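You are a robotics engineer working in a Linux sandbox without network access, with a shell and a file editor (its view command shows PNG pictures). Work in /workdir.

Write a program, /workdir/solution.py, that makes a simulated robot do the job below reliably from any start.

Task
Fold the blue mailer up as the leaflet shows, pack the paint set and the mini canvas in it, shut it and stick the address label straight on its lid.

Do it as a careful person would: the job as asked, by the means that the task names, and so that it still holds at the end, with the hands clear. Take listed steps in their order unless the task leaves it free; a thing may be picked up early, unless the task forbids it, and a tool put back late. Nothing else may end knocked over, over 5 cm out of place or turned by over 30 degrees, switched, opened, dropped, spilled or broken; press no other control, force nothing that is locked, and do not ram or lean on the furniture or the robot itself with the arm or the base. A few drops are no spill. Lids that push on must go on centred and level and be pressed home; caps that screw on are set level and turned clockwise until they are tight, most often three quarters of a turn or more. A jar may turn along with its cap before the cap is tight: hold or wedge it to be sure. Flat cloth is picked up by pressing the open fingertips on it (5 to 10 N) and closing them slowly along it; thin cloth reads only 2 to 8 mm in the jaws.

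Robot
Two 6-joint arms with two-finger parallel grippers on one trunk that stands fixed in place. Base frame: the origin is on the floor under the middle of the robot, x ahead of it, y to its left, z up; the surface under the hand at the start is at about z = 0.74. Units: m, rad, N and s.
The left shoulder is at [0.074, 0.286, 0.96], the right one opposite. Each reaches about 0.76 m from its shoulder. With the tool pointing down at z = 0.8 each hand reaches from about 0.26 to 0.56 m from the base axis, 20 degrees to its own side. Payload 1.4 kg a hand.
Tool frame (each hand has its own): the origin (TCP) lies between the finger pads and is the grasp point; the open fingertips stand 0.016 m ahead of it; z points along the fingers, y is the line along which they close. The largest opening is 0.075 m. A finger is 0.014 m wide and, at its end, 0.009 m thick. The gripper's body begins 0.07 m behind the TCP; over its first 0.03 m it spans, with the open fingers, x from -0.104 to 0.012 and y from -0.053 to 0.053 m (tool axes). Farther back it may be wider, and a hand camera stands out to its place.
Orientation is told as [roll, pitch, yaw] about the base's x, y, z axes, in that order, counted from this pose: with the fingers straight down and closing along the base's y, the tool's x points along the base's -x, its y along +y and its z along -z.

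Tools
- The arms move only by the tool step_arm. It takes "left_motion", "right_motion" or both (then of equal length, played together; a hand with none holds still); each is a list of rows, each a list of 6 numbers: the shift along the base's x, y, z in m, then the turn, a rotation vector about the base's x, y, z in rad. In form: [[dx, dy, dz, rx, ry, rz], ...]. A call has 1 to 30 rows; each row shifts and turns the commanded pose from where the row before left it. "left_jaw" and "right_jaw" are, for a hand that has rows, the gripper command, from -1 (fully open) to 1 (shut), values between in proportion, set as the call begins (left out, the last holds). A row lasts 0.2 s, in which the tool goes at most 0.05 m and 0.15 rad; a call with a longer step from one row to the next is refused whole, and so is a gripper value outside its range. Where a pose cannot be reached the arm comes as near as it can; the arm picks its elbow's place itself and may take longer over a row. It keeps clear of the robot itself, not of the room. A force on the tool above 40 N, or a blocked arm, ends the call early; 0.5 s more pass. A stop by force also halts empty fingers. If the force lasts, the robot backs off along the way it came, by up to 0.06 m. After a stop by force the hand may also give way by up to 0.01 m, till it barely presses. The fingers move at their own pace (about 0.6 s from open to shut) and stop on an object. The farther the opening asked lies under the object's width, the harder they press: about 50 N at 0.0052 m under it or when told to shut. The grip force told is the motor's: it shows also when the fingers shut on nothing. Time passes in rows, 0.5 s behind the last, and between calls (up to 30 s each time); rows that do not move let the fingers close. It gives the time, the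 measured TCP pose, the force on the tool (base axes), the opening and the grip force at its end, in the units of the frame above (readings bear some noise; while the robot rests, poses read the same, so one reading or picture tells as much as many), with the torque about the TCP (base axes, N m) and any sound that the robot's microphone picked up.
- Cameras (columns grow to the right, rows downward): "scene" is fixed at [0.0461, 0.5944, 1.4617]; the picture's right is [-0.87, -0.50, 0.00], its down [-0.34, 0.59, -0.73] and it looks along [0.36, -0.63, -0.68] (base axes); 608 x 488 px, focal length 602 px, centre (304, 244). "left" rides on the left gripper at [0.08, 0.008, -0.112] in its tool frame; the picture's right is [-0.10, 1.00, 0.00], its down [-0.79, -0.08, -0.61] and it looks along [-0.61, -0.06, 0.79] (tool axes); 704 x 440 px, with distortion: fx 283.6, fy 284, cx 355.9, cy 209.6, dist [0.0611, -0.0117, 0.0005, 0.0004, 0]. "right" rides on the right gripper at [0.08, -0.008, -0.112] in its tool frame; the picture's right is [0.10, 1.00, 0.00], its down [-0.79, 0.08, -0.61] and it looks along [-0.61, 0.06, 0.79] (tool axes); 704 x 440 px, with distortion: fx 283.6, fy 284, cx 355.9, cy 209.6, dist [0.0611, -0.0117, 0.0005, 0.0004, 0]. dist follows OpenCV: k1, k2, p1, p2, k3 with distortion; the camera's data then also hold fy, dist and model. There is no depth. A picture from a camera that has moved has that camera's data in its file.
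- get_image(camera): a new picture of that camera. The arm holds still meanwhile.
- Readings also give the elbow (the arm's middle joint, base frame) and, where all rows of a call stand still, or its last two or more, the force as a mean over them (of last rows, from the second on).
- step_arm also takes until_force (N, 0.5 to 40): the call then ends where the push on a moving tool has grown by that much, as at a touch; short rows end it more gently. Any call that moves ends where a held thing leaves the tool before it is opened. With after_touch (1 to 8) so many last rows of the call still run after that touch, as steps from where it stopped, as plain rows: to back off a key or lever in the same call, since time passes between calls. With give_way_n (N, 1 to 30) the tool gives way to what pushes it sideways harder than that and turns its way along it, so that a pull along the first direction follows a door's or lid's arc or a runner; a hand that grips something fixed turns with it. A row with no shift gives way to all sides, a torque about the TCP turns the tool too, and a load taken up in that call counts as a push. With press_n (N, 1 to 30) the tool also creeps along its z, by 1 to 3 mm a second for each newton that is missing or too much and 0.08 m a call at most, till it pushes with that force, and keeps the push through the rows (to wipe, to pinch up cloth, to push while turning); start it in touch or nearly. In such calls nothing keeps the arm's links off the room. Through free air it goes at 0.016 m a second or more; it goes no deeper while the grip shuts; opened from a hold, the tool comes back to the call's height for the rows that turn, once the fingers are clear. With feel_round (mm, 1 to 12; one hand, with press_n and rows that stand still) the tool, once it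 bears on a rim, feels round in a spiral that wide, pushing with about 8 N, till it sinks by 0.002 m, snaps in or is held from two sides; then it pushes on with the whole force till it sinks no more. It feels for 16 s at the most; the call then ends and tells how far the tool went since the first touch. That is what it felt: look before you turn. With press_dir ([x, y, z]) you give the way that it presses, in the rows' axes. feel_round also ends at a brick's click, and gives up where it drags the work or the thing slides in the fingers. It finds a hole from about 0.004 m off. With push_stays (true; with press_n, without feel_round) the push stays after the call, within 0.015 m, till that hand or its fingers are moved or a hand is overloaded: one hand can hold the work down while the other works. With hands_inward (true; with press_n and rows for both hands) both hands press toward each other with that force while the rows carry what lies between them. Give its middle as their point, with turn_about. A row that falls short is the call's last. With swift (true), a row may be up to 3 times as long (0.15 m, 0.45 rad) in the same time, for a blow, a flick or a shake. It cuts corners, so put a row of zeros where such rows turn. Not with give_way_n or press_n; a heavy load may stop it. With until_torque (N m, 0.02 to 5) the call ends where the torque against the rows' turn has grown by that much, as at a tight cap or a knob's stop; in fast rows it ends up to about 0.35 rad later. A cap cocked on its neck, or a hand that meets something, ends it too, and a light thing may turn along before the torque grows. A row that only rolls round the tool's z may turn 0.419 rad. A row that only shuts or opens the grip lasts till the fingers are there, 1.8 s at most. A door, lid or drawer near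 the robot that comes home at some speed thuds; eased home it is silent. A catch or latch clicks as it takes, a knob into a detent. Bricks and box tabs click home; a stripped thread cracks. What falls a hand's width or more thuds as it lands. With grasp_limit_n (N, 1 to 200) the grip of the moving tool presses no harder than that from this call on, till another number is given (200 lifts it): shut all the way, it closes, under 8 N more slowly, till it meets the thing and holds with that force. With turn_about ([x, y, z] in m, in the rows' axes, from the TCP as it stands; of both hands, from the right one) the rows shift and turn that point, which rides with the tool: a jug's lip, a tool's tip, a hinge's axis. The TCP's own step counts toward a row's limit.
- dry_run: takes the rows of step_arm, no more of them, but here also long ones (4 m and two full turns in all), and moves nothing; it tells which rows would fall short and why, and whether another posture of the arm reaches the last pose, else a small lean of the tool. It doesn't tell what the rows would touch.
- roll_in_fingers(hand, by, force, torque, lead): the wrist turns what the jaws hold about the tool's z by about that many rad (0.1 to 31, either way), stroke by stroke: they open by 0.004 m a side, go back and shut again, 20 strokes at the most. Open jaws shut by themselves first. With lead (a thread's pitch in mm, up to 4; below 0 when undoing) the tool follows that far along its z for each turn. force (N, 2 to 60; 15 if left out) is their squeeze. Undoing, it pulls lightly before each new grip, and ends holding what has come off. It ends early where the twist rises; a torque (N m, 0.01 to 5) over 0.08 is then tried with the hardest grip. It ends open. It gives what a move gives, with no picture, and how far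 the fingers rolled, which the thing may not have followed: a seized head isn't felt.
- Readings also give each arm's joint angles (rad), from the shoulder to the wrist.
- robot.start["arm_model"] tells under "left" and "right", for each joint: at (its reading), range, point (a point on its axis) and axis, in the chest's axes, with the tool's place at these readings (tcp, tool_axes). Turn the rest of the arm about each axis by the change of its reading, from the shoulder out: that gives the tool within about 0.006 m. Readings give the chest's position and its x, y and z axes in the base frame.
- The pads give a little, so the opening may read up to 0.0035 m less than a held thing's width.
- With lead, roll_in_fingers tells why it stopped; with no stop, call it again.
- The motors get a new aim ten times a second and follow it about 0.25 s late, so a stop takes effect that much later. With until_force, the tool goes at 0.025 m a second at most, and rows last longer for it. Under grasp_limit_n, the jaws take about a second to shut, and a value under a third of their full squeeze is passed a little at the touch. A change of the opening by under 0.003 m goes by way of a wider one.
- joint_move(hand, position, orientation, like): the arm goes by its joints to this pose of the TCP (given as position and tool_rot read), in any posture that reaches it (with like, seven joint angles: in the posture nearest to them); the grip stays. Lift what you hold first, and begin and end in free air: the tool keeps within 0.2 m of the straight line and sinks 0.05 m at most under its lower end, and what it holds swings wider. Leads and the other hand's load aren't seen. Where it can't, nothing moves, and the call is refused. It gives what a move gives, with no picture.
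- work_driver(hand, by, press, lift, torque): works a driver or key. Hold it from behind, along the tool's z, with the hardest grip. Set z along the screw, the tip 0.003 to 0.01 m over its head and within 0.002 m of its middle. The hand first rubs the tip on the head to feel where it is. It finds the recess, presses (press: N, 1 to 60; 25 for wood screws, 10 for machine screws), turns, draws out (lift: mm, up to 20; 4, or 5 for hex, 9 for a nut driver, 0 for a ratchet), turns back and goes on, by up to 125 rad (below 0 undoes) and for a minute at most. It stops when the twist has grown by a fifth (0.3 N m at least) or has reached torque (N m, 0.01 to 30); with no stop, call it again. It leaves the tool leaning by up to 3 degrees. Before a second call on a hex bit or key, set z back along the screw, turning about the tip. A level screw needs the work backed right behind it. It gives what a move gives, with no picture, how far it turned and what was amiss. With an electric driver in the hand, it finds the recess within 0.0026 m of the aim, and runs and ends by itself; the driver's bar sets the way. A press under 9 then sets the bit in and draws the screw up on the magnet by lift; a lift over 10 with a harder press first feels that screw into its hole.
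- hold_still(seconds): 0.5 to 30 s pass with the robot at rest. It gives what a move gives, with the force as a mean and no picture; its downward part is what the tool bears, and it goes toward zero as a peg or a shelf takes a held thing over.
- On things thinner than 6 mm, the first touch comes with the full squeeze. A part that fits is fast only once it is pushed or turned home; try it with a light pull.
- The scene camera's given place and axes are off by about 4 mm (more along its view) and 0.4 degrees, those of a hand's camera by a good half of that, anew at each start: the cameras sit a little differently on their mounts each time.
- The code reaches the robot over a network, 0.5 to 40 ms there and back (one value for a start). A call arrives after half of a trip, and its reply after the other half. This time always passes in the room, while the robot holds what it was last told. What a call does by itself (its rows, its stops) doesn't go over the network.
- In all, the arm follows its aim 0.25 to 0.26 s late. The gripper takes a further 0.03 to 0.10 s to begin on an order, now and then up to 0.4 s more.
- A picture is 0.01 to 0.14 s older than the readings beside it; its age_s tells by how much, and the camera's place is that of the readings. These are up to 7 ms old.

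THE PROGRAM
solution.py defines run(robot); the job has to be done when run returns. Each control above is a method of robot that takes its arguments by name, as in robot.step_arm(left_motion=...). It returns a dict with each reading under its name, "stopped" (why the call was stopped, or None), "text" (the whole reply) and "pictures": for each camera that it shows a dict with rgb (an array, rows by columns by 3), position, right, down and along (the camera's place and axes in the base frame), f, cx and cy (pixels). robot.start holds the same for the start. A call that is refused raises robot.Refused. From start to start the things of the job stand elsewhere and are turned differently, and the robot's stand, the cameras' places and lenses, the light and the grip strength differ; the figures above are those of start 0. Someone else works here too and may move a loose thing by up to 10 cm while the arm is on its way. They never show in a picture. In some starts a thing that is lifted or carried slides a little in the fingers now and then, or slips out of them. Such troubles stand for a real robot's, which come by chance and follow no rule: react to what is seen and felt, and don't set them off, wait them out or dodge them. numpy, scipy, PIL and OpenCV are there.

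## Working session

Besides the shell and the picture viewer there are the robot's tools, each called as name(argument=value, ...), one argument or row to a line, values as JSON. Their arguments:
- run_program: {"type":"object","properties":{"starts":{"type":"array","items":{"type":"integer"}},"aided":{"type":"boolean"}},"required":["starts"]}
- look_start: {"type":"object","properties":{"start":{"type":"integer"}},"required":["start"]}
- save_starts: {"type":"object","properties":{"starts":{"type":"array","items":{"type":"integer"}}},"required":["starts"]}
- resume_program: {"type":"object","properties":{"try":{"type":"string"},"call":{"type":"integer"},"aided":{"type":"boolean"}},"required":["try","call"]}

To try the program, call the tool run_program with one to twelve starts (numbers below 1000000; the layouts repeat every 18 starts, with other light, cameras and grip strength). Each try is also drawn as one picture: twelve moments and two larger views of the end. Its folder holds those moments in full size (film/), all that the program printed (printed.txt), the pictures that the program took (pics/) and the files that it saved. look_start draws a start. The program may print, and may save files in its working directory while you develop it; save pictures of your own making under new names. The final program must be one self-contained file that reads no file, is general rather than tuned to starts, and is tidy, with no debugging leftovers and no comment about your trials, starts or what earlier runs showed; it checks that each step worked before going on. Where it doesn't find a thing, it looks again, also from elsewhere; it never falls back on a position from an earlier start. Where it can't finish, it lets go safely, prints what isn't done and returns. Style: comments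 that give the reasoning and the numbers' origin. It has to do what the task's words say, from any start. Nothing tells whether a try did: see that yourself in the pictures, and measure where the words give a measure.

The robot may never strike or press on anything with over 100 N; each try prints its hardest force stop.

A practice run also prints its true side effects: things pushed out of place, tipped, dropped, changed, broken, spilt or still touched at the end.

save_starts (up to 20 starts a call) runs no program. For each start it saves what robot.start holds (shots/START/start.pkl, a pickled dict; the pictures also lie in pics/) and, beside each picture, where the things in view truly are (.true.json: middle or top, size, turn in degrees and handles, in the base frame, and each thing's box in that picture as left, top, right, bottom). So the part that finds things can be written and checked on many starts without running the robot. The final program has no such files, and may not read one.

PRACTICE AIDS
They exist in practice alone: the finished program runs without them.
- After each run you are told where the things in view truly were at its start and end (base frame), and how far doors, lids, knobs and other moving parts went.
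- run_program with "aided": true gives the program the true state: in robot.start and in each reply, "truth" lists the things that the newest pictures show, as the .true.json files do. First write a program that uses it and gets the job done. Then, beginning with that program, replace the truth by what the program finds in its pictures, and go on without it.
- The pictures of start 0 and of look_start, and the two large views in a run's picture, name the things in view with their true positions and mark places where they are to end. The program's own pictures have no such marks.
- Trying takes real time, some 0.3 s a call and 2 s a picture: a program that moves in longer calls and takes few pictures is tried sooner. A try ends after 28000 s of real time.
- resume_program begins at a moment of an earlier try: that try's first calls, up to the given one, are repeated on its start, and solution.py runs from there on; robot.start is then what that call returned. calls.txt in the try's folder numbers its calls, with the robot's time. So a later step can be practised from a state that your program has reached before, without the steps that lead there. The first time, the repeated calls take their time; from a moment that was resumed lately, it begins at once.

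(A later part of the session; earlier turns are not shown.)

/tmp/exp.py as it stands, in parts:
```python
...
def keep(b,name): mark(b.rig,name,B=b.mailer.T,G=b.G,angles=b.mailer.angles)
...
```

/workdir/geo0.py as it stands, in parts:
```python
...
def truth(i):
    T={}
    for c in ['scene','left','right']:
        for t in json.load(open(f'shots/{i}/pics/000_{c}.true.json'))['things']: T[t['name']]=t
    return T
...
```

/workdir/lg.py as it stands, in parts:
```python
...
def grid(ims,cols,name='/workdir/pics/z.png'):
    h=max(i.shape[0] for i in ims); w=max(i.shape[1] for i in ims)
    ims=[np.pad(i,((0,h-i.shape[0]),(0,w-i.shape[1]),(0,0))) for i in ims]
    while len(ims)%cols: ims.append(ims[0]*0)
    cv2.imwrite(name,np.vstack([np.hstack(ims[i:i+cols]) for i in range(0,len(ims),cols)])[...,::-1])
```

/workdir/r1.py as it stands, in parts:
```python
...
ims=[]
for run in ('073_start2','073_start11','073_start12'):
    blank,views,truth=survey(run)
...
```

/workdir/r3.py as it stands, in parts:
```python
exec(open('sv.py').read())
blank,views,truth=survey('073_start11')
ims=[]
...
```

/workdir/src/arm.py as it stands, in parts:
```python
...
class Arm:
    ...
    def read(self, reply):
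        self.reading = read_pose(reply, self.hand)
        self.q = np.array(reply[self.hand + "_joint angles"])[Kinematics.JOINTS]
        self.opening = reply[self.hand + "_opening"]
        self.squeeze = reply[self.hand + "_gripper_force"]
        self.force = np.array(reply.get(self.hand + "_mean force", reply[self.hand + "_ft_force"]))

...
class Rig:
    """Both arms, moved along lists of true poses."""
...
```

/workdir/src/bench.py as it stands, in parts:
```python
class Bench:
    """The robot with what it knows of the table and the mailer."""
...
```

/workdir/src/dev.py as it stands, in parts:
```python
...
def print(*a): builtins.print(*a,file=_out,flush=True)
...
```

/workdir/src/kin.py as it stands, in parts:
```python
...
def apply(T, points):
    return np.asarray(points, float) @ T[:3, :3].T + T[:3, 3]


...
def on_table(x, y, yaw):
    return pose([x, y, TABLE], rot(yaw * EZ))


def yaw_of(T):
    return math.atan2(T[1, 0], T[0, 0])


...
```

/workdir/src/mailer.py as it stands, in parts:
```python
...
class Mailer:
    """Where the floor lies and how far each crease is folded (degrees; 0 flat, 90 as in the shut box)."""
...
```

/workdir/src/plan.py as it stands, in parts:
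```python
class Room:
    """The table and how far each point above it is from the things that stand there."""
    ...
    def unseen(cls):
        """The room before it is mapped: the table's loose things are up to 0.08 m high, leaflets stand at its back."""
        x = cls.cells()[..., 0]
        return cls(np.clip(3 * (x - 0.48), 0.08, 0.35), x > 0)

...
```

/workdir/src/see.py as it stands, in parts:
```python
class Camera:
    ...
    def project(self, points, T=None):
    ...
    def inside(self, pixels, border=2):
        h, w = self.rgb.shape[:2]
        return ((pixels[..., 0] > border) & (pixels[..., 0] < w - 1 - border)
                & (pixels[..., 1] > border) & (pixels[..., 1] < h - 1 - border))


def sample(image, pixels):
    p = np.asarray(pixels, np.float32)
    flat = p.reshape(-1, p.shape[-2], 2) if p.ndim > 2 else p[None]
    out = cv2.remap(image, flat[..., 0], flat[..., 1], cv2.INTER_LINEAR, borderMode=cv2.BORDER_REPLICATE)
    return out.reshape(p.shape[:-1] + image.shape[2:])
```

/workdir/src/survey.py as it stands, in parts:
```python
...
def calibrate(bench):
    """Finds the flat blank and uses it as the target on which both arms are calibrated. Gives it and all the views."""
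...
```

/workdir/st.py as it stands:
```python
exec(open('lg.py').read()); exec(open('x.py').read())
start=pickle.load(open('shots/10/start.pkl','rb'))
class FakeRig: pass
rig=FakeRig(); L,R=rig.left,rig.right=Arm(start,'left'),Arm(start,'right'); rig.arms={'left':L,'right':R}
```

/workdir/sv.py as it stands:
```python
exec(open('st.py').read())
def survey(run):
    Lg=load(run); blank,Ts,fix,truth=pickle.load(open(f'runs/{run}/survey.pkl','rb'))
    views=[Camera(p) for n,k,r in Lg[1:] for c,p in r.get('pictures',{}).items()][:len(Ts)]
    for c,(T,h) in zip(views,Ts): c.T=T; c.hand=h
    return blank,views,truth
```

View /workdir/pics/z.png

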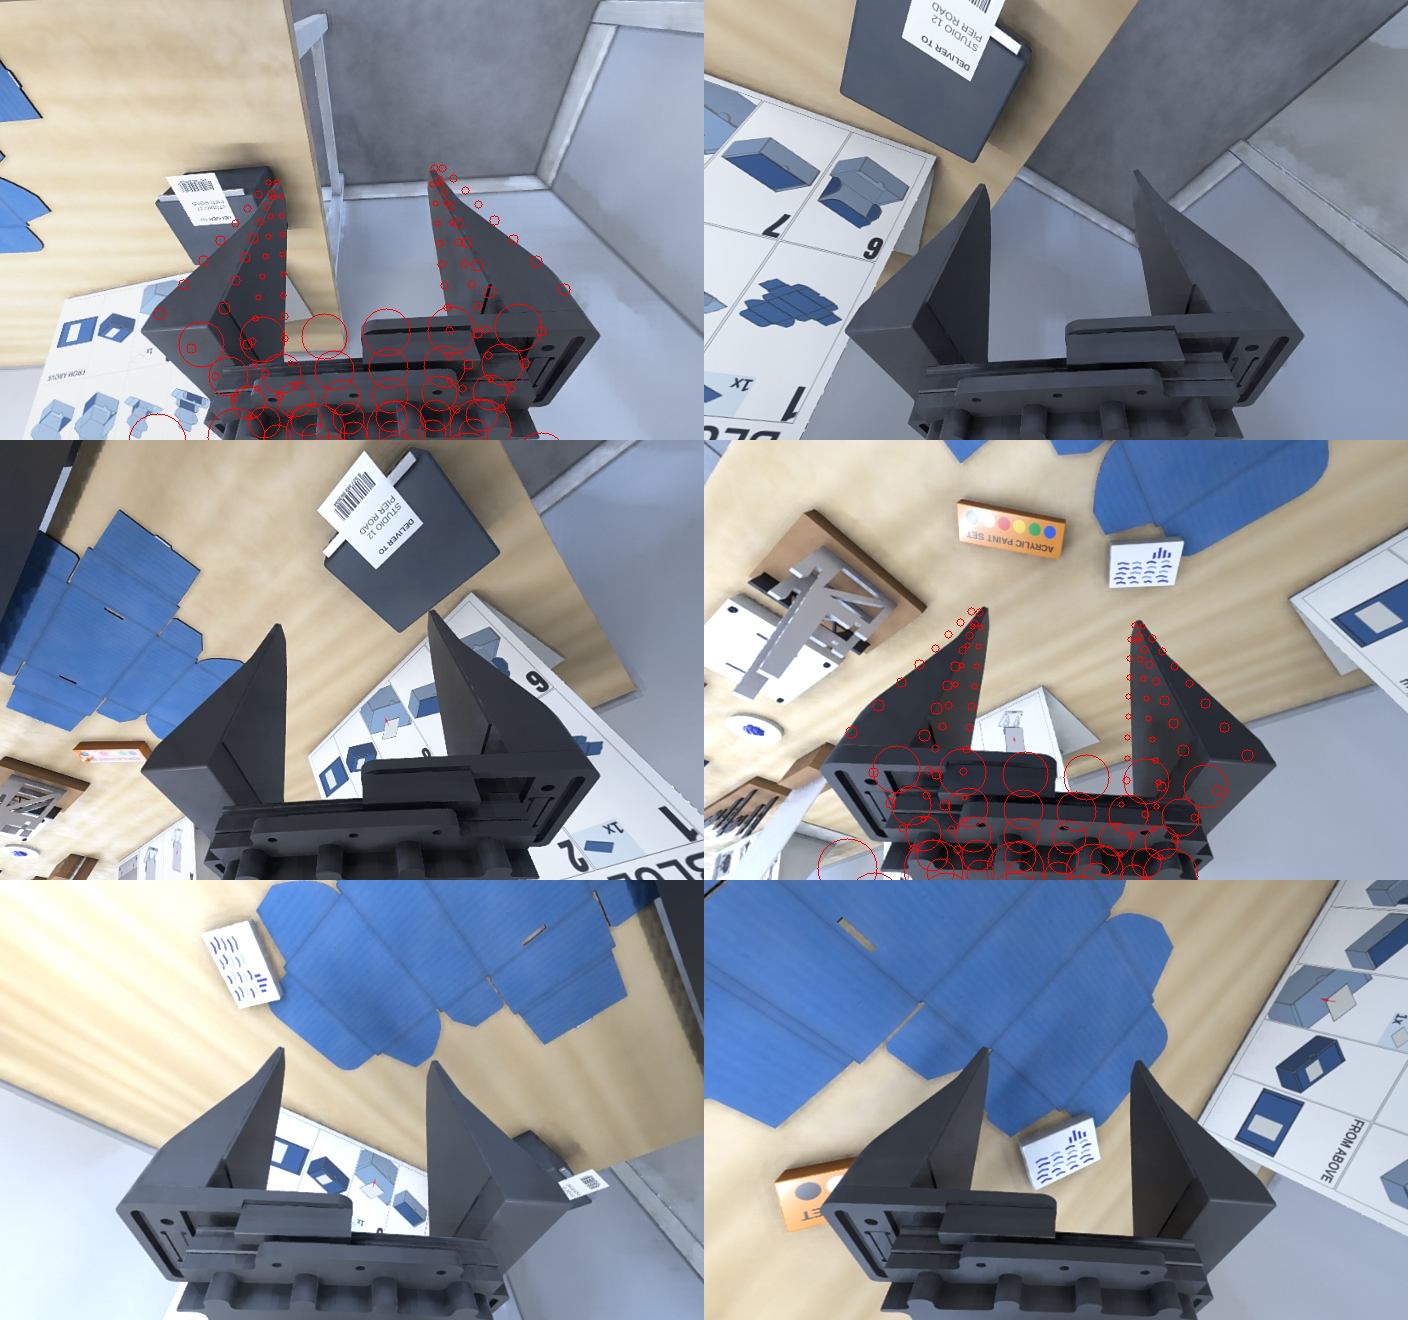

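```bash
cd /workdir; cat > e46.py <<'E'
def main(robot):
    t=time.process_time(); rig=Rig(robot); b=Bench(rig,Room.unseen(),Mailer(np.eye(4))); blank,views=calibrate(b)
    m=robot.truth['blue mailer']; print(blank[:2,3],np.degrees(yaw_of(blank)),m['centre'],m['yaw'],time.process_time()-t)
    pickle.dump((blank,[(c.T,c.arm and c.arm.hand) for c in views],{h:a.fix for h,a in rig.arms.items()},robot.truth),open('survey.pkl','wb'))
    b.G=np.eye(4); b.mailer=Mailer(blank); keep(b,'a')
E
./b e46
```

```text
(no output)
```

run_program(
  starts=[0,1,4,8,10,14,15],
  aided=true,
)

```text
start 0: the program ran to its end; ended at 73 s after 69 calls; force stops 0; side effects: none; picture: runs/074_start0/film.png
truly, at the start (base frame, m): blue mailer middle [0.345, -0.013, 0.742], turned -101.0 degrees; paint set middle [0.382, -0.266, 0.751], turned 119.0 degrees; blue mailer inside top [0.349, -0.014, 0.743], turned -101.0 degrees; mini canvas middle [0.498, -0.33, 0.748], turned 44.0 degrees; address label middle [0.452, 0.339, 0.815], turned -77.0 degrees; blue mailer left front ear middle [0.289, 0.106, 0.742], turned to -0.0 degrees (shut 90.0, open 0.0); blue mailer front wall middle [0.268, 0.002, 0.742], turned to -0.0 degrees (shut 90.0, open 0.0); blue mailer right wall top middle [0.316, -0.161, 0.742], turned to -0.0 degrees (shut 90.0, open 0.0); blue mailer right inner wall middle [0.31, -0.192, 0.742], turned to -0.0 degrees (shut 90.0, open 0.0); blue mailer left outer wall middle [0.367, 0.103, 0.742], turned to -0.0 degrees (shut 90.0, open 0.0); blue mailer right outer wall middle [0.322, -0.129, 0.742], turned to 0.0 degrees (shut 90.0, open 0.0); blue mailer right front ear middle [0.249, -0.102, 0.742], turned to -0.0 degrees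 (shut 90.0, open 0.0); blue mailer left wall top middle [0.374, 0.135, 0.742], turned to -0.0 degrees (shut 90.0, open 0.0); blue mailer right back ear middle [0.4, -0.132, 0.741], turned to 0.0 degrees (shut 90.0, open 0.0); blue mailer left inner wall middle [0.38, 0.167, 0.742], turned to -0.0 degrees (shut 90.0, open 0.0); blue mailer left back ear middle [0.441, 0.077, 0.741], turned to 0.0 degrees (shut 90.0, open 0.0)
truly, at the end (base frame, m): blue mailer middle [0.345, -0.013, 0.742], turned -101.0 degrees; paint set middle [0.382, -0.266, 0.751], turned 119.0 degrees; blue mailer inside top [0.349, -0.014, 0.743], turned -101.0 degrees; mini canvas middle [0.498, -0.33, 0.748], turned 44.0 degrees; easel cheek middle [0.331, -0.458, 0.827], turned -90.0 degrees; easel cheek middle [0.331, -0.5, 0.827], turned -90.0 degrees; easel parts holder middle [0.33, -0.5, 0.749], turned -90.0 degrees; cross bar middle [0.33, -0.542, 0.764], turned 0.0 degrees; label feeder middle [0.499, 0.35, 0.777], turned -77.0 degrees; blue mailer right inner wall middle [0.31, -0.192, 0.742], turned to -0.0 degrees (shut 90.0, open 0.0); blue mailer right wall top middle [0.316, -0.161, 0.742], turned to -0.0 degrees (shut 90.0, open 0.0); easel foot middle [0.325, -0.685, 0.752], turned -90.0 degrees; blue mailer left inner wall middle [0.38, 0.167, 0.742], turned to -0.0 degrees (shut 90.0, open 0.0); blue mailer right outer wall middle [0.322, -0.129, 0.742], turned to 0.0 degrees (shut 90.0, open 0.0); blue mailer left wall top middle [0.374, 0.135, 0.742], turned to -0.0 degrees (shut 90.0, open 0.0); blue mailer left front ear middle [0.289, 0.106, 0.742], turned to -0.0 degrees (shut 90.0, open 0.0)
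truly, parts that move: blue mailer left front ear turns from 90 (shut) to 0 (open) degrees: -0 at the start, -0 to -0 on the way, -0 at the end; blue mailer front wall turns from 90 (shut) to 0 (open) degrees: -0 at the start, -0 to -0 on the way, -0 at the end; blue mailer right wall top turns from 90 (shut) to 0 (open) degrees: -0 at the start, -0 to -0 on the way, -0 at the end; blue mailer right inner wall turns from 90 (shut) to 0 (open) degrees: -0 at the start, -0 to -0 on the way, -0 at the end; blue mailer left outer wall turns from 90 (shut) to 0 (open) degrees: -0 at the start, -0 to -0 on the way, -0 at the end; blue mailer right outer wall turns from 90 (shut) to 0 (open) degrees: 0 at the start, 0 to 0 on the way, 0 at the end; blue mailer right front ear turns from 90 (shut) to 0 (open) degrees: -0 at the start, -0 to -0 on the way, -0 at the end; blue mailer left wall top turns from 90 (shut) to 0 (open) degrees: -0 at the start, -0 to -0 on the way, -0 at the end

start 1: the program ran to its end; ended at 72 s after 69 calls; force stops 0; side effects: none; picture: runs/074_start1/film.png
truly, at the start (base frame, m): blue mailer middle [0.409, -0.075, 0.742], turned -122.0 degrees; paint set middle [0.563, -0.297, 0.751], turned 105.0 degrees; blue mailer inside top [0.412, -0.078, 0.743], turned -122.0 degrees; mini canvas middle [0.362, -0.344, 0.748], turned -175.0 degrees; address label middle [0.458, 0.213, 0.815], turned -119.0 degrees; blue mailer right inner wall middle [0.311, -0.23, 0.742], turned to -0.0 degrees (shut 90.0, open 0.0); blue mailer right wall top middle [0.328, -0.203, 0.742], turned to -0.0 degrees (shut 90.0, open 0.0); blue mailer right outer wall middle [0.346, -0.175, 0.741], turned to 0.0 degrees (shut 90.0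, open 0.0); blue mailer right back ear middle [0.417, -0.206, 0.741], turned to 0.0 degrees (shut 90.0, open 0.0); blue mailer right front ear middle [0.287, -0.124, 0.741], turned to 0.0 degrees (shut 90.0, open 0.0); blue mailer front wall middle [0.343, -0.033, 0.741], turned to 0.0 degrees (shut 90.0, open 0.0); blue mailer left front ear middle [0.401, 0.056, 0.742], turned to -0.0 degrees (shut 90.0, open 0.0); blue mailer right lid wing middle [0.487, -0.242, 0.741], turned to 0.0 degrees (shut 90.0, open 0.0); blue mailer back wall middle [0.475, -0.118, 0.742], turned to 0.0 degrees (shut 90.0, open 0.0); blue mailer left outer wall middle [0.472, 0.024, 0.742], turned to -0.0 degrees (shut 90.0, open 0.0); blue mailer left wall top middle [0.49, 0.052, 0.742], turned to -0.0 degrees (shut 90.0, open 0.0)
truly, at the end (base frame, m): blue mailer middle [0.409, -0.075, 0.742], turned -122.0 degrees; paint set middle [0.563, -0.297, 0.751], turned 105.0 degrees; blue mailer inside top [0.412, -0.078, 0.743], turned -122.0 degrees; mini canvas middle [0.362, -0.344, 0.748], turned -175.0 degrees; address label middle [0.458, 0.213, 0.815], turned -119.0 degrees; easel cheek middle [0.381, -0.558, 0.827], turned -90.0 degrees; easel cheek middle [0.381, -0.6, 0.827], turned -90.0 degrees; blue mailer right inner wall middle [0.311, -0.23, 0.742], turned to -0.0 degrees (shut 90.0, open 0.0); easel parts holder middle [0.38, -0.6, 0.749], turned -90.0 degrees; blue mailer right wall top middle [0.328, -0.203, 0.742], turned to -0.0 degrees (shut 90.0, open 0.0); cross bar middle [0.38, -0.642, 0.764], turned 0.0 degrees; blue mailer right outer wall middle [0.346, -0.175, 0.741], turned to 0.0 degrees (shut 90.0, open 0.0); blue mailer right back ear middle [0.417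, -0.206, 0.741], turned to 0.0 degrees (shut 90.0, open 0.0); blue mailer right lid wing middle [0.487, -0.242, 0.741], turned to 0.0 degrees (shut 90.0, open 0.0); blue mailer right front ear middle [0.287, -0.124, 0.741], turned to 0.0 degrees (shut 90.0, open 0.0); label feeder middle [0.501, 0.19, 0.777], turned -119.0 degrees
truly, parts that move: blue mailer right inner wall turns from 90 (shut) to 0 (open) degrees: -0 at the start, -0 to -0 on the way, -0 at the end; blue mailer right wall top turns from 90 (shut) to 0 (open) degrees: -0 at the start, -0 to -0 on the way, -0 at the end; blue mailer right outer wall turns from 90 (shut) to 0 (open) degrees: 0 at the start, 0 to 0 on the way, 0 at the end; blue mailer right back ear turns from 90 (shut) to 0 (open) degrees: 0 at the start, 0 to 0 on the way, 0 at the end; blue mailer right front ear turns from 90 (shut) to 0 (open) degrees: 0 at the start, 0 to 0 on the way, 0 at the end; blue mailer front wall turns from 90 (shut) to 0 (open) degrees: 0 at the start, 0 to 0 on the way, 0 at the end; blue mailer left front ear turns from 90 (shut) to 0 (open) degrees: -0 at the start, -0 to -0 on the way, -0 at the end; blue mailer right lid wing turns from 90 (shut) to 0 (open) degrees: 0 at the start, 0 to 0 on the way, 0 at the end

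start 4: the program ran to its end; ended at 74 s after 71 calls; force stops 0; side effects: none; picture: runs/074_start4/film.png
truly, at the start (base frame, m): blue mailer middle [0.295, -0.082, 0.741], turned -79.0 degrees; paint set middle [0.488, -0.398, 0.749], turned -180.0 degrees; blue mailer inside top [0.298, -0.081, 0.743], turned -79.0 degrees; mini canvas middle [0.471, -0.295, 0.748], turned 128.0 degrees; address label middle [0.465, 0.283, 0.815], turned -108.0 degrees; blue mailer left outer wall middle [0.273, 0.034, 0.741], turned to -0.0 degrees (shut 90.0, open 0.0); blue mailer left wall top middle [0.267, 0.066, 0.741], turned to -0.0 degrees (shut 90.0, open 0.0); blue mailer left inner wall middle [0.261, 0.098, 0.741], turned to -0.0 degrees (shut 90.0, open 0.0); blue mailer left back ear middle [0.351, 0.037, 0.741], turned to 0.0 degrees (shut 90.0, open 0.0); blue mailer left front ear middle [0.199, 0.009, 0.741], turned to -0.0 degrees (shut 90.0, open 0.0); easel cheek middle [0.331, -0.508, 0.827], turned -90.0 degrees; easel cheek middle [0.331, -0.55, 0.827], turned -90.0 degrees; blue mailer back wall middle [0.372, -0.068, 0.741], turned to -0.0 degrees (shut 90.0, open 0.0); blue mailer front wall middle [0.218, -0.096, 0.741], turned to 0.0 degrees (shut 90.0, open 0.0); blue mailer left lid wing middle [0.429, 0.043, 0.741], turned to 0.0 degrees (shut 90.0, open 0.0); cross bar middle [0.33, -0.592, 0.764], turned 0.0 degrees
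truly, at the end (base frame, m): blue mailer middle [0.295, -0.082, 0.741], turned -79.0 degrees; paint set middle [0.488, -0.398, 0.749], turned -180.0 degrees; blue mailer inside top [0.298, -0.081, 0.743], turned -79.0 degrees; mini canvas middle [0.471, -0.295, 0.748], turned 128.0 degrees; address label middle [0.465, 0.283, 0.815], turned -108.0 degrees; easel cheek middle [0.331, -0.508, 0.827], turned -90.0 degrees; easel cheek middle [0.331, -0.55, 0.827], turned -90.0 degrees; easel parts holder middle [0.33, -0.55, 0.749], turned -90.0 degrees; cross bar middle [0.33, -0.592, 0.764], turned 0.0 degrees; blue mailer right inner wall middle [0.328, -0.262, 0.741], turned to -0.0 degrees (shut 90.0, open 0.0); blue mailer right wall top middle [0.322, -0.23, 0.741], turned to -0.0 degrees (shut 90.0, open 0.0); blue mailer right front ear middle [0.238, -0.2, 0.741], turned to -0.0 degrees (shut 90.0, open 0.0); blue mailer right outer wall middle [0.316, -0.198, 0.741], turned to -0.0 degrees (shut 90.0, open 0.0); label feeder middle [0.511, 0.269, 0.777], turned -108.0 degrees; blue mailer right back ear middle [0.39, -0.172, 0.741], turned to 0.0 degrees (shut 90.0, open 0.0); easel foot middle [0.325, -0.735, 0.752], turned -90.0 degrees
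truly, parts that move: blue mailer left outer wall turns from 90 (shut) to 0 (open) degrees: -0 at the start, -0 to -0 on the way, -0 at the end; blue mailer left wall top turns from 90 (shut) to 0 (open) degrees: -0 at the start, -0 to -0 on the way, -0 at the end; blue mailer left inner wall turns from 90 (shut) to 0 (open) degrees: -0 at the start, -0 to -0 on the way, -0 at the end; blue mailer left back ear turns from 90 (shut) to 0 (open) degrees: 0 at the start, 0 to 0 on the way, 0 at the end; blue mailer left front ear turns from 90 (shut) to 0 (open) degrees: -0 at the start, -0 to -0 on the way, -0 at the end; blue mailer back wall turns from 90 (shut) to 0 (open) degrees: -0 at the start, -0 to -0 on the way, -0 at the end; blue mailer front wall turns from 90 (shut) to 0 (open) degrees: 0 at the start, 0 to 0 on the way, 0 at the end; blue mailer left lid wing turns from 90 (shut) to 0 (open) degrees: 0 at the start, 0 to 0 on the way, 0 at the end

start 8: the program ran to its end; ended at 73 s after 71 calls; force stops 0; side effects: none; picture: runs/074_start8/film.png
truly, at the start (base frame, m): blue mailer middle [0.346, 0.087, 0.741], turned -81.0 degrees; paint set middle [0.423, -0.217, 0.749], turned -72.0 degrees; blue mailer inside top [0.35, 0.087, 0.743], turned -81.0 degrees; mini canvas middle [0.323, -0.234, 0.748], turned -78.0 degrees; address label middle [0.511, 0.295, 0.815], turned -74.0 degrees; blue mailer right inner wall middle [0.374, -0.094, 0.741], turned to -0.0 degrees (shut 90.0, open 0.0); blue mailer right wall top middle [0.369, -0.062, 0.741], turned to -0.0 degrees (shut 90.0, open 0.0); blue mailer right front ear middle [0.286, -0.03, 0.741], turned to -0.0 degrees (shut 90.0, open 0.0); blue mailer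 right outer wall middle [0.364, -0.03, 0.741], turned to -0.0 degrees (shut 90.0, open 0.0); blue mailer right back ear middle [0.438, -0.006, 0.741], turned to 0.0 degrees (shut 90.0, open 0.0); blue mailer front wall middle [0.268, 0.074, 0.741], turned to 0.0 degrees (shut 90.0, open 0.0); blue mailer back wall middle [0.423, 0.099, 0.741], turned to -0.0 degrees (shut 90.0, open 0.0); blue mailer right lid wing middle [0.515, 0.014, 0.741], turned to 0.0 degrees (shut 90.0, open 0.0); blue mailer left inner wall middle [0.317, 0.267, 0.741], turned to -0.0 degrees (shut 90.0, open 0.0); blue mailer lid middle [0.499, 0.111, 0.741], turned to -0.0 degrees (shut 90.0, open 0.0); easel cheek middle [0.381, -0.408, 0.827], turned -90.0 degrees
truly, at the end (base frame, m): blue mailer middle [0.346, 0.087, 0.741], turned -81.0 degrees; paint set middle [0.423, -0.217, 0.749], turned -72.0 degrees; blue mailer inside top [0.35, 0.087, 0.743], turned -81.0 degrees; mini canvas middle [0.323, -0.234, 0.748], turned -78.0 degrees; address label middle [0.511, 0.295, 0.815], turned -74.0 degrees; easel cheek middle [0.381, -0.408, 0.827], turned -90.0 degrees; easel cheek middle [0.381, -0.45, 0.827], turned -90.0 degrees; cross bar middle [0.38, -0.492, 0.764], turned 0.0 degrees; easel parts holder middle [0.38, -0.45, 0.749], turned -90.0 degrees; blue mailer left inner wall middle [0.317, 0.267, 0.741], turned to -0.0 degrees (shut 90.0, open 0.0); blue mailer left wall top middle [0.322, 0.236, 0.741], turned to -0.0 degrees (shut 90.0, open 0.0); blue mailer left outer wall middle [0.327, 0.203, 0.741], turned to -0.0 degrees (shut 90.0, open 0.0); easel foot middle [0.375, -0.635, 0.752], turned -90.0 degrees; blue mailer left front ear middle [0.253, 0.179, 0.741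], turned to -0.0 degrees (shut 90.0, open 0.0); blue mailer left back ear middle [0.405, 0.204, 0.741], turned to 0.0 degrees (shut 90.0, open 0.0); label feeder middle [0.557, 0.309, 0.777], turned -74.0 degrees
truly, parts that move: blue mailer right inner wall turns from 90 (shut) to 0 (open) degrees: -0 at the start, -0 to -0 on the way, -0 at the end; blue mailer right wall top turns from 90 (shut) to 0 (open) degrees: -0 at the start, -0 to -0 on the way, -0 at the end; blue mailer right front ear turns from 90 (shut) to 0 (open) degrees: -0 at the start, -0 to -0 on the way, -0 at the end; blue mailer right outer wall turns from 90 (shut) to 0 (open) degrees: -0 at the start, -0 to -0 on the way, -0 at the end; blue mailer right back ear turns from 90 (shut) to 0 (open) degrees: 0 at the start, 0 to 0 on the way, 0 at the end; blue mailer front wall turns from 90 (shut) to 0 (open) degrees: 0 at the start, 0 to 0 on the way, 0 at the end; blue mailer back wall turns from 90 (shut) to 0 (open) degrees: -0 at the start, -0 to -0 on the way, -0 at the end; blue mailer right lid wing turns from 90 (shut) to 0 (open) degrees: 0 at the start, 0 to 0 on the way, 0 at the end

start 10: the program ran to its end; ended at 79 s after 71 calls; force stops 0; side effects: none; picture: runs/074_start10/film.png
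truly, at the start (base frame, m): blue mailer middle [0.41, -0.138, 0.742], turned -11.0 degrees; paint set middle [0.496, -0.4, 0.749], turned 36.0 degrees; blue mailer inside top [0.411, -0.134, 0.743], turned -11.0 degrees; mini canvas middle [0.255, -0.41, 0.748], turned 147.0 degrees; address label middle [0.353, 0.245, 0.815], turned -90.0 degrees; blue mailer left back ear middle [0.32, -0.042, 0.742], turned to -0.0 degrees (shut 90.0, open 0.0); blue mailer left front ear middle [0.291, -0.193, 0.742], turned to -0.0 degrees (shut 90.0, open 0.0); blue mailer left lid wing middle [0.343, 0.033, 0.742], turned to -0.0 degrees (shut 90.0, open 0.0); blue mailer left wall top middle [0.262, -0.109, 0.742], turned to -0.0 degrees (shut 90.0, open 0.0); blue mailer left inner wall middle [0.23, -0.103, 0.742], turned to -0.0 degrees (shut 90.0, open 0.0); blue mailer left outer wall middle [0.294, -0.116, 0.742], turned to -0.0 degrees (shut 90.0, open 0.0); blue mailer front wall middle [0.395, -0.215, 0.742], turned to -0.0 degrees (shut 90.0, open 0.0); blue mailer back wall middle [0.425, -0.061, 0.742], turned to -0.0 degrees (shut 90.0, open 0.0); blue mailer lid middle [0.44, 0.014, 0.742], turned to -0.0 degrees (shut 90.0, open 0.0); blue mailer tuck flap middle [0.454, 0.086, 0.742], turned to 0.0 degrees (shut 90.0, open 0.0); blue mailer right front ear middle [0.499, -0.234, 0.742], turned to -0.0 degrees (shut 90.0, open 0.0)
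truly, at the end (base frame, m): blue mailer middle [0.41, -0.138, 0.742], turned -11.0 degrees; paint set middle [0.496, -0.4, 0.749], turned 36.0 degrees; blue mailer inside top [0.411, -0.134, 0.743], turned -11.0 degrees; mini canvas middle [0.255, -0.41, 0.748], turned 147.0 degrees; easel cheek middle [0.331, -0.558, 0.827], turned -90.0 degrees; easel cheek middle [0.331, -0.6, 0.827], turned -90.0 degrees; easel parts holder middle [0.33, -0.6, 0.749], turned -90.0 degrees; label feeder middle [0.401, 0.245, 0.777], turned -90.0 degrees; cross bar middle [0.33, -0.642, 0.764], turned 0.0 degrees; blue mailer left front ear middle [0.291, -0.193, 0.742], turned to -0.0 degrees (shut 90.0, open 0.0); blue mailer front wall middle [0.395, -0.215, 0.742], turned to -0.0 degrees (shut 90.0, open 0.0); blue mailer left outer wall middle [0.294, -0.116, 0.742], turned to -0.0 degrees (shut 90.0, open 0.0); blue mailer left wall top middle [0.262, -0.109, 0.742], turned to -0.0 degrees (shut 90.0, open 0.0); blue mailer right front ear middle [0.499, -0.234, 0.742], turned to -0.0 degrees (shut 90.0, open 0.0); blue mailer left inner wall middle [0.23, -0.103, 0.742], turned to -0.0 degrees (shut 90.0, open 0.0); easel foot middle [0.325, -0.785, 0.752], turned -90.0 degrees
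truly, parts that move: blue mailer left back ear turns from 90 (shut) to 0 (open) degrees: -0 at the start, -0 to -0 on the way, -0 at the end; blue mailer left front ear turns from 90 (shut) to 0 (open) degrees: -0 at the start, -0 to -0 on the way, -0 at the end; blue mailer left lid wing turns from 90 (shut) to 0 (open) degrees: -0 at the start, -0 to -0 on the way, -0 at the end; blue mailer left wall top turns from 90 (shut) to 0 (open) degrees: -0 at the start, -0 to -0 on the way, -0 at the end; blue mailer left inner wall turns from 90 (shut) to 0 (open) degrees: -0 at the start, -0 to -0 on the way, -0 at the end; blue mailer left outer wall turns from 90 (shut) to 0 (open) degrees: -0 at the start, -0 to -0 on the way, -0 at the end; blue mailer front wall turns from 90 (shut) to 0 (open) degrees: -0 at the start, -0 to -0 on the way, -0 at the end; blue mailer back wall turns from 90 (shut) to 0 (open) degrees: -0 at the start, -0 to -0 on the way, -0 at the end

start 14: the program ran to its end; ended at 72 s after 71 calls; force stops 0; side effects: none; picture: runs/074_start14/film.png
truly, at the start (base frame, m): blue mailer middle [0.22, -0.174, 0.741], turned -87.0 degrees; paint set middle [0.475, -0.437, 0.749], turned -171.0 degrees; blue mailer inside top [0.224, -0.174, 0.743], turned -87.0 degrees; mini canvas middle [0.24, -0.451, 0.748], turned 67.0 degrees; address label middle [0.404, 0.236, 0.815], turned -128.0 degrees; blue mailer left back ear middle [0.292, -0.065, 0.741], turned to 0.0 degrees (shut 90.0, open 0.0); blue mailer left outer wall middle [0.214, -0.057, 0.741], turned to -0.0 degrees (shut 90.0, open 0.0); blue mailer left wall top middle [0.213, -0.024, 0.741], turned to -0.0 degrees (shut 90.0, open 0.0);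 blue mailer left inner wall middle [0.211, 0.008, 0.741], turned to -0.0 degrees (shut 90.0, open 0.0); blue mailer left lid wing middle [0.37, -0.069, 0.741], turned to 0.0 degrees (shut 90.0, open 0.0); blue mailer back wall middle [0.299, -0.171, 0.741], turned to -0.0 degrees (shut 90.0, open 0.0); blue mailer left front ear middle [0.138, -0.072, 0.741], turned to -0.0 degrees (shut 90.0, open 0.0); blue mailer lid middle [0.375, -0.167, 0.741], turned to -0.0 degrees (shut 90.0, open 0.0); blue mailer right back ear middle [0.302, -0.277, 0.741], turned to 0.0 degrees (shut 90.0, open 0.0); blue mailer right outer wall middle [0.226, -0.292, 0.741], turned to -0.0 degrees (shut 90.0, open 0.0); blue mailer right wall top middle [0.227, -0.325, 0.741], turned to -0.0 degrees (shut 90.0, open 0.0)
truly, at the end (base frame, m): blue mailer middle [0.22, -0.174, 0.741], turned -87.0 degrees; paint set middle [0.475, -0.437, 0.749], turned -171.0 degrees; blue mailer inside top [0.224, -0.174, 0.743], turned -87.0 degrees; mini canvas middle [0.24, -0.451, 0.748], turned 67.0 degrees; easel cheek middle [0.281, -0.558, 0.827], turned -90.0 degrees; blue mailer right inner wall middle [0.229, -0.357, 0.741], turned to -0.0 degrees (shut 90.0, open 0.0); easel cheek middle [0.281, -0.6, 0.827], turned -90.0 degrees; blue mailer right wall top middle [0.227, -0.325, 0.741], turned to -0.0 degrees (shut 90.0, open 0.0); blue mailer right outer wall middle [0.226, -0.292, 0.741], turned to -0.0 degrees (shut 90.0, open 0.0); blue mailer right back ear middle [0.302, -0.277, 0.741], turned to 0.0 degrees (shut 90.0, open 0.0); blue mailer right front ear middle [0.148, -0.284, 0.741], turned to -0.0 degrees (shut 90.0, open 0.0); easel parts holder middle [0.28, -0.6, 0.749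], turned -90.0 degrees; cross bar middle [0.28, -0.642, 0.764], turned 0.0 degrees; blue mailer right lid wing middle [0.38, -0.265, 0.741], turned to 0.0 degrees (shut 90.0, open 0.0); blue mailer back wall middle [0.299, -0.171, 0.741], turned to -0.0 degrees (shut 90.0, open 0.0); label feeder middle [0.442, 0.207, 0.777], turned -128.0 degrees
truly, parts that move: blue mailer left back ear turns from 90 (shut) to 0 (open) degrees: 0 at the start, 0 to 0 on the way, 0 at the end; blue mailer left outer wall turns from 90 (shut) to 0 (open) degrees: -0 at the start, -0 to -0 on the way, -0 at the end; blue mailer left wall top turns from 90 (shut) to 0 (open) degrees: -0 at the start, -0 to -0 on the way, -0 at the end; blue mailer left inner wall turns from 90 (shut) to 0 (open) degrees: -0 at the start, -0 to -0 on the way, -0 at the end; blue mailer left lid wing turns from 90 (shut) to 0 (open) degrees: 0 at the start, 0 to 0 on the way, 0 at the end; blue mailer back wall turns from 90 (shut) to 0 (open) degrees: -0 at the start, -0 to -0 on the way, -0 at the end; blue mailer left front ear turns from 90 (shut) to 0 (open) degrees: -0 at the start, -0 to -0 on the way, -0 at the end; blue mailer lid turns from 90 (shut) to 0 (open) degrees: -0 at the start, -0 to -0 on the way, -0 at the end

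start 15: the program ran to its end; ended at 74 s after 71 calls; force stops 0; side effects: none; picture: runs/074_start15/film.png
truly, at the start (base frame, m): blue mailer middle [0.393, 0.045, 0.742], turned 68.0 degrees; paint set middle [0.235, -0.211, 0.749], turned 154.0 degrees; blue mailer inside top [0.39, 0.047, 0.743], turned 68.0 degrees; mini canvas middle [0.36, -0.314, 0.748], turned -110.0 degrees; address label middle [0.283, 0.324, 0.815], turned -66.0 degrees; blue mailer left inner wall middle [0.326, -0.125, 0.742], turned to -0.0 degrees (shut 90.0, open 0.0); blue mailer left wall top middle [0.338, -0.095, 0.742], turned to -0.0 degrees (shut 90.0, open 0.0); blue mailer left outer wall middle [0.35, -0.064, 0.742], turned to -0.0 degrees (shut 90.0, open 0.0); blue mailer back wall middle [0.32, 0.074, 0.742], turned to -0.0 degrees (shut 90.0, open 0.0); blue mailer lid middle [0.249, 0.103, 0.742], turned to -0.0 degrees (shut 90.0, open 0.0); blue mailer right back ear middle [0.361, 0.172, 0.742], turned to -0.0 degrees (shut 90.0, open 0.0); blue mailer right lid wing middle [0.285, 0.194, 0.742], turned to -0.0 degrees (shut 90.0, open 0.0); blue mailer left back ear middle [0.283, -0.025, 0.742], turned to -0.0 degrees (shut 90.0, open 0.0); blue mailer left front ear middle [0.426, -0.082, 0.742], turned to -0.0 degrees (shut 90.0, open 0.0); blue mailer tuck flap middle [0.181, 0.129, 0.742], turned to 0.0 degrees (shut 90.0, open 0.0); blue mailer right outer wall middle [0.437, 0.155, 0.742], turned to -0.0 degrees (shut 90.0, open 0.0)
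truly, at the end (base frame, m): blue mailer middle [0.393, 0.045, 0.742], turned 68.0 degrees; paint set middle [0.235, -0.211, 0.749], turned 154.0 degrees; blue mailer inside top [0.39, 0.047, 0.743], turned 68.0 degrees; mini canvas middle [0.36, -0.314, 0.748], turned -110.0 degrees; address label middle [0.283, 0.324, 0.815], turned -66.0 degrees; easel cheek middle [0.281, -0.458, 0.827], turned -90.0 degrees; easel cheek middle [0.281, -0.5, 0.827], turned -90.0 degrees; label feeder middle [0.327, 0.343, 0.777], turned -66.0 degrees; easel parts holder middle [0.28, -0.5, 0.749], turned -90.0 degrees; cross bar middle [0.28, -0.542, 0.764], turned 0.0 degrees; blue mailer right lid wing middle [0.285, 0.194, 0.742], turned to -0.0 degrees (shut 90.0, open 0.0); easel foot middle [0.275, -0.685, 0.752], turned -90.0 degrees; blue mailer right back ear middle [0.361, 0.172, 0.742], turned to -0.0 degrees (shut 90.0, open 0.0); blue mailer right inner wall middle [0.461, 0.215, 0.742], turned to -0.0 degrees (shut 90.0, open 0.0); blue mailer tuck flap middle [0.181, 0.129, 0.742], turned to 0.0 degrees (shut 90.0, open 0.0); blue mailer right wall top middle [0.449, 0.186, 0.742], turned to -0.0 degrees (shut 90.0, open 0.0)
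truly, parts that move: blue mailer left inner wall turns from 90 (shut) to 0 (open) degrees: -0 at the start, -0 to -0 on the way, -0 at the end; blue mailer left wall top turns from 90 (shut) to 0 (open) degrees: -0 at the start, -0 to -0 on the way, -0 at the end; blue mailer left outer wall turns from 90 (shut) to 0 (open) degrees: -0 at the start, -0 to -0 on the way, -0 at the end; blue mailer back wall turns from 90 (shut) to 0 (open) degrees: -0 at the start, -0 to -0 on the way, -0 at the end; blue mailer lid turns from 90 (shut) to 0 (open) degrees: -0 at the start, -0 to -0 on the way, -0 at the end; blue mailer right back ear turns from 90 (shut) to 0 (open) degrees: -0 at the start, -0 to -0 on the way, -0 at the end; blue mailer right lid wing turns from 90 (shut) to 0 (open) degrees: -0 at the start, -0 to -0 on the way, -0 at the end; blue mailer left back ear turns from 90 (shut) to 0 (open) degrees: -0 at the start, -0 to -0 on the way, -0 at the end
```

```bash
cd /workdir; ./o; cat > r5.py <<'E'
exec(open('sv.py').read())
rows=[]
for run in ('073_start2','073_start5','073_start11','073_start12','074_start0','074_start15'):
    blank,views,truth=survey(run); tr=truth['paint set']; T=on_table(*tr['centre'][:2],np.radians(tr['yaw']))
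    g=np.dstack([*np.meshgrid(np.arange(-.08,.08,.001),np.arange(-.045,.045,.001)),np.full((90,160),0.018)]); P=apply(T,g)
    vs=[c for c in views if c.inside(c.project(P[45,80]),10) and (P[45,80]-c.T[:3,3])@c.T[:3,2]>0]
    vs=sorted(vs,key=lambda c:np.linalg.norm(c.T[:3,3]-T[:3,3])*(c.hand is not None))[:7]
    ims=[sample(c.rgb,c.project(P)) for c in vs]; ims+=[ims[0]*0]*(7-len(ims)); rows+=ims
    rows+=[np.repeat(np.uint8(np.clip(-sample(c.blue,c.project(P))*500,0,255))[...,None],3,2) for c in vs]+[ims[0]*0]*(7-len(vs))
grid(rows,7)
E
python3 r5.py
```

```text
## runs/074_start0
calibration 34 34 [1.75 1.42 1.34 1.47 1.66 1.74]
[ 0.35 -0.01] -100.464 [0.345, -0.013, 0.742] -101.0 9.384
== mark a 69
## runs/074_start1
calibration 33 34 [1.28 1.35 1.23 1.61 1.73 1.88]
[ 0.4 -0.07] -122.377 [0.409, -0.075, 0.742] -122.0 9.842
== mark a 69
## runs/074_start10
calibration 34 35 [1.54 1.61 2.61 3.2 7.21 3.51]
[ 0.41 -0.13] -10.800 [0.41, -0.138, 0.742] -11.0 11.054
== mark a 71
## runs/074_start14
calibration 34 35 [1.46 1.33 1.31 1.42 1.72 1.7 ]
[ 0.22 -0.18] -87.456 [0.22, -0.174, 0.741] -87.0 9.725
== mark a 71
## runs/074_start15
calibration 34 35 [1.58 1.73 1.72 1.37 1.52 1.4 ]
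[0.39 0.05] 68.417 [0.393, 0.045, 0.742] 68.0 9.536
== mark a 71
## runs/074_start4
calibration 34 35 [1.34 1.37 1.3 1.68 1.55 1.8 ]
[ 0.29 -0.08] -79.440 [0.295, -0.082, 0.741] -79.0 8.900
== mark a 71
## runs/074_start8
calibration 34 35 [1.49 1.49 1.46 1.48 1.35 1.53]
[0.34 0.08] -81.434 [0.346, 0.087, 0.741] -81.0 8.986
== mark a 71
```

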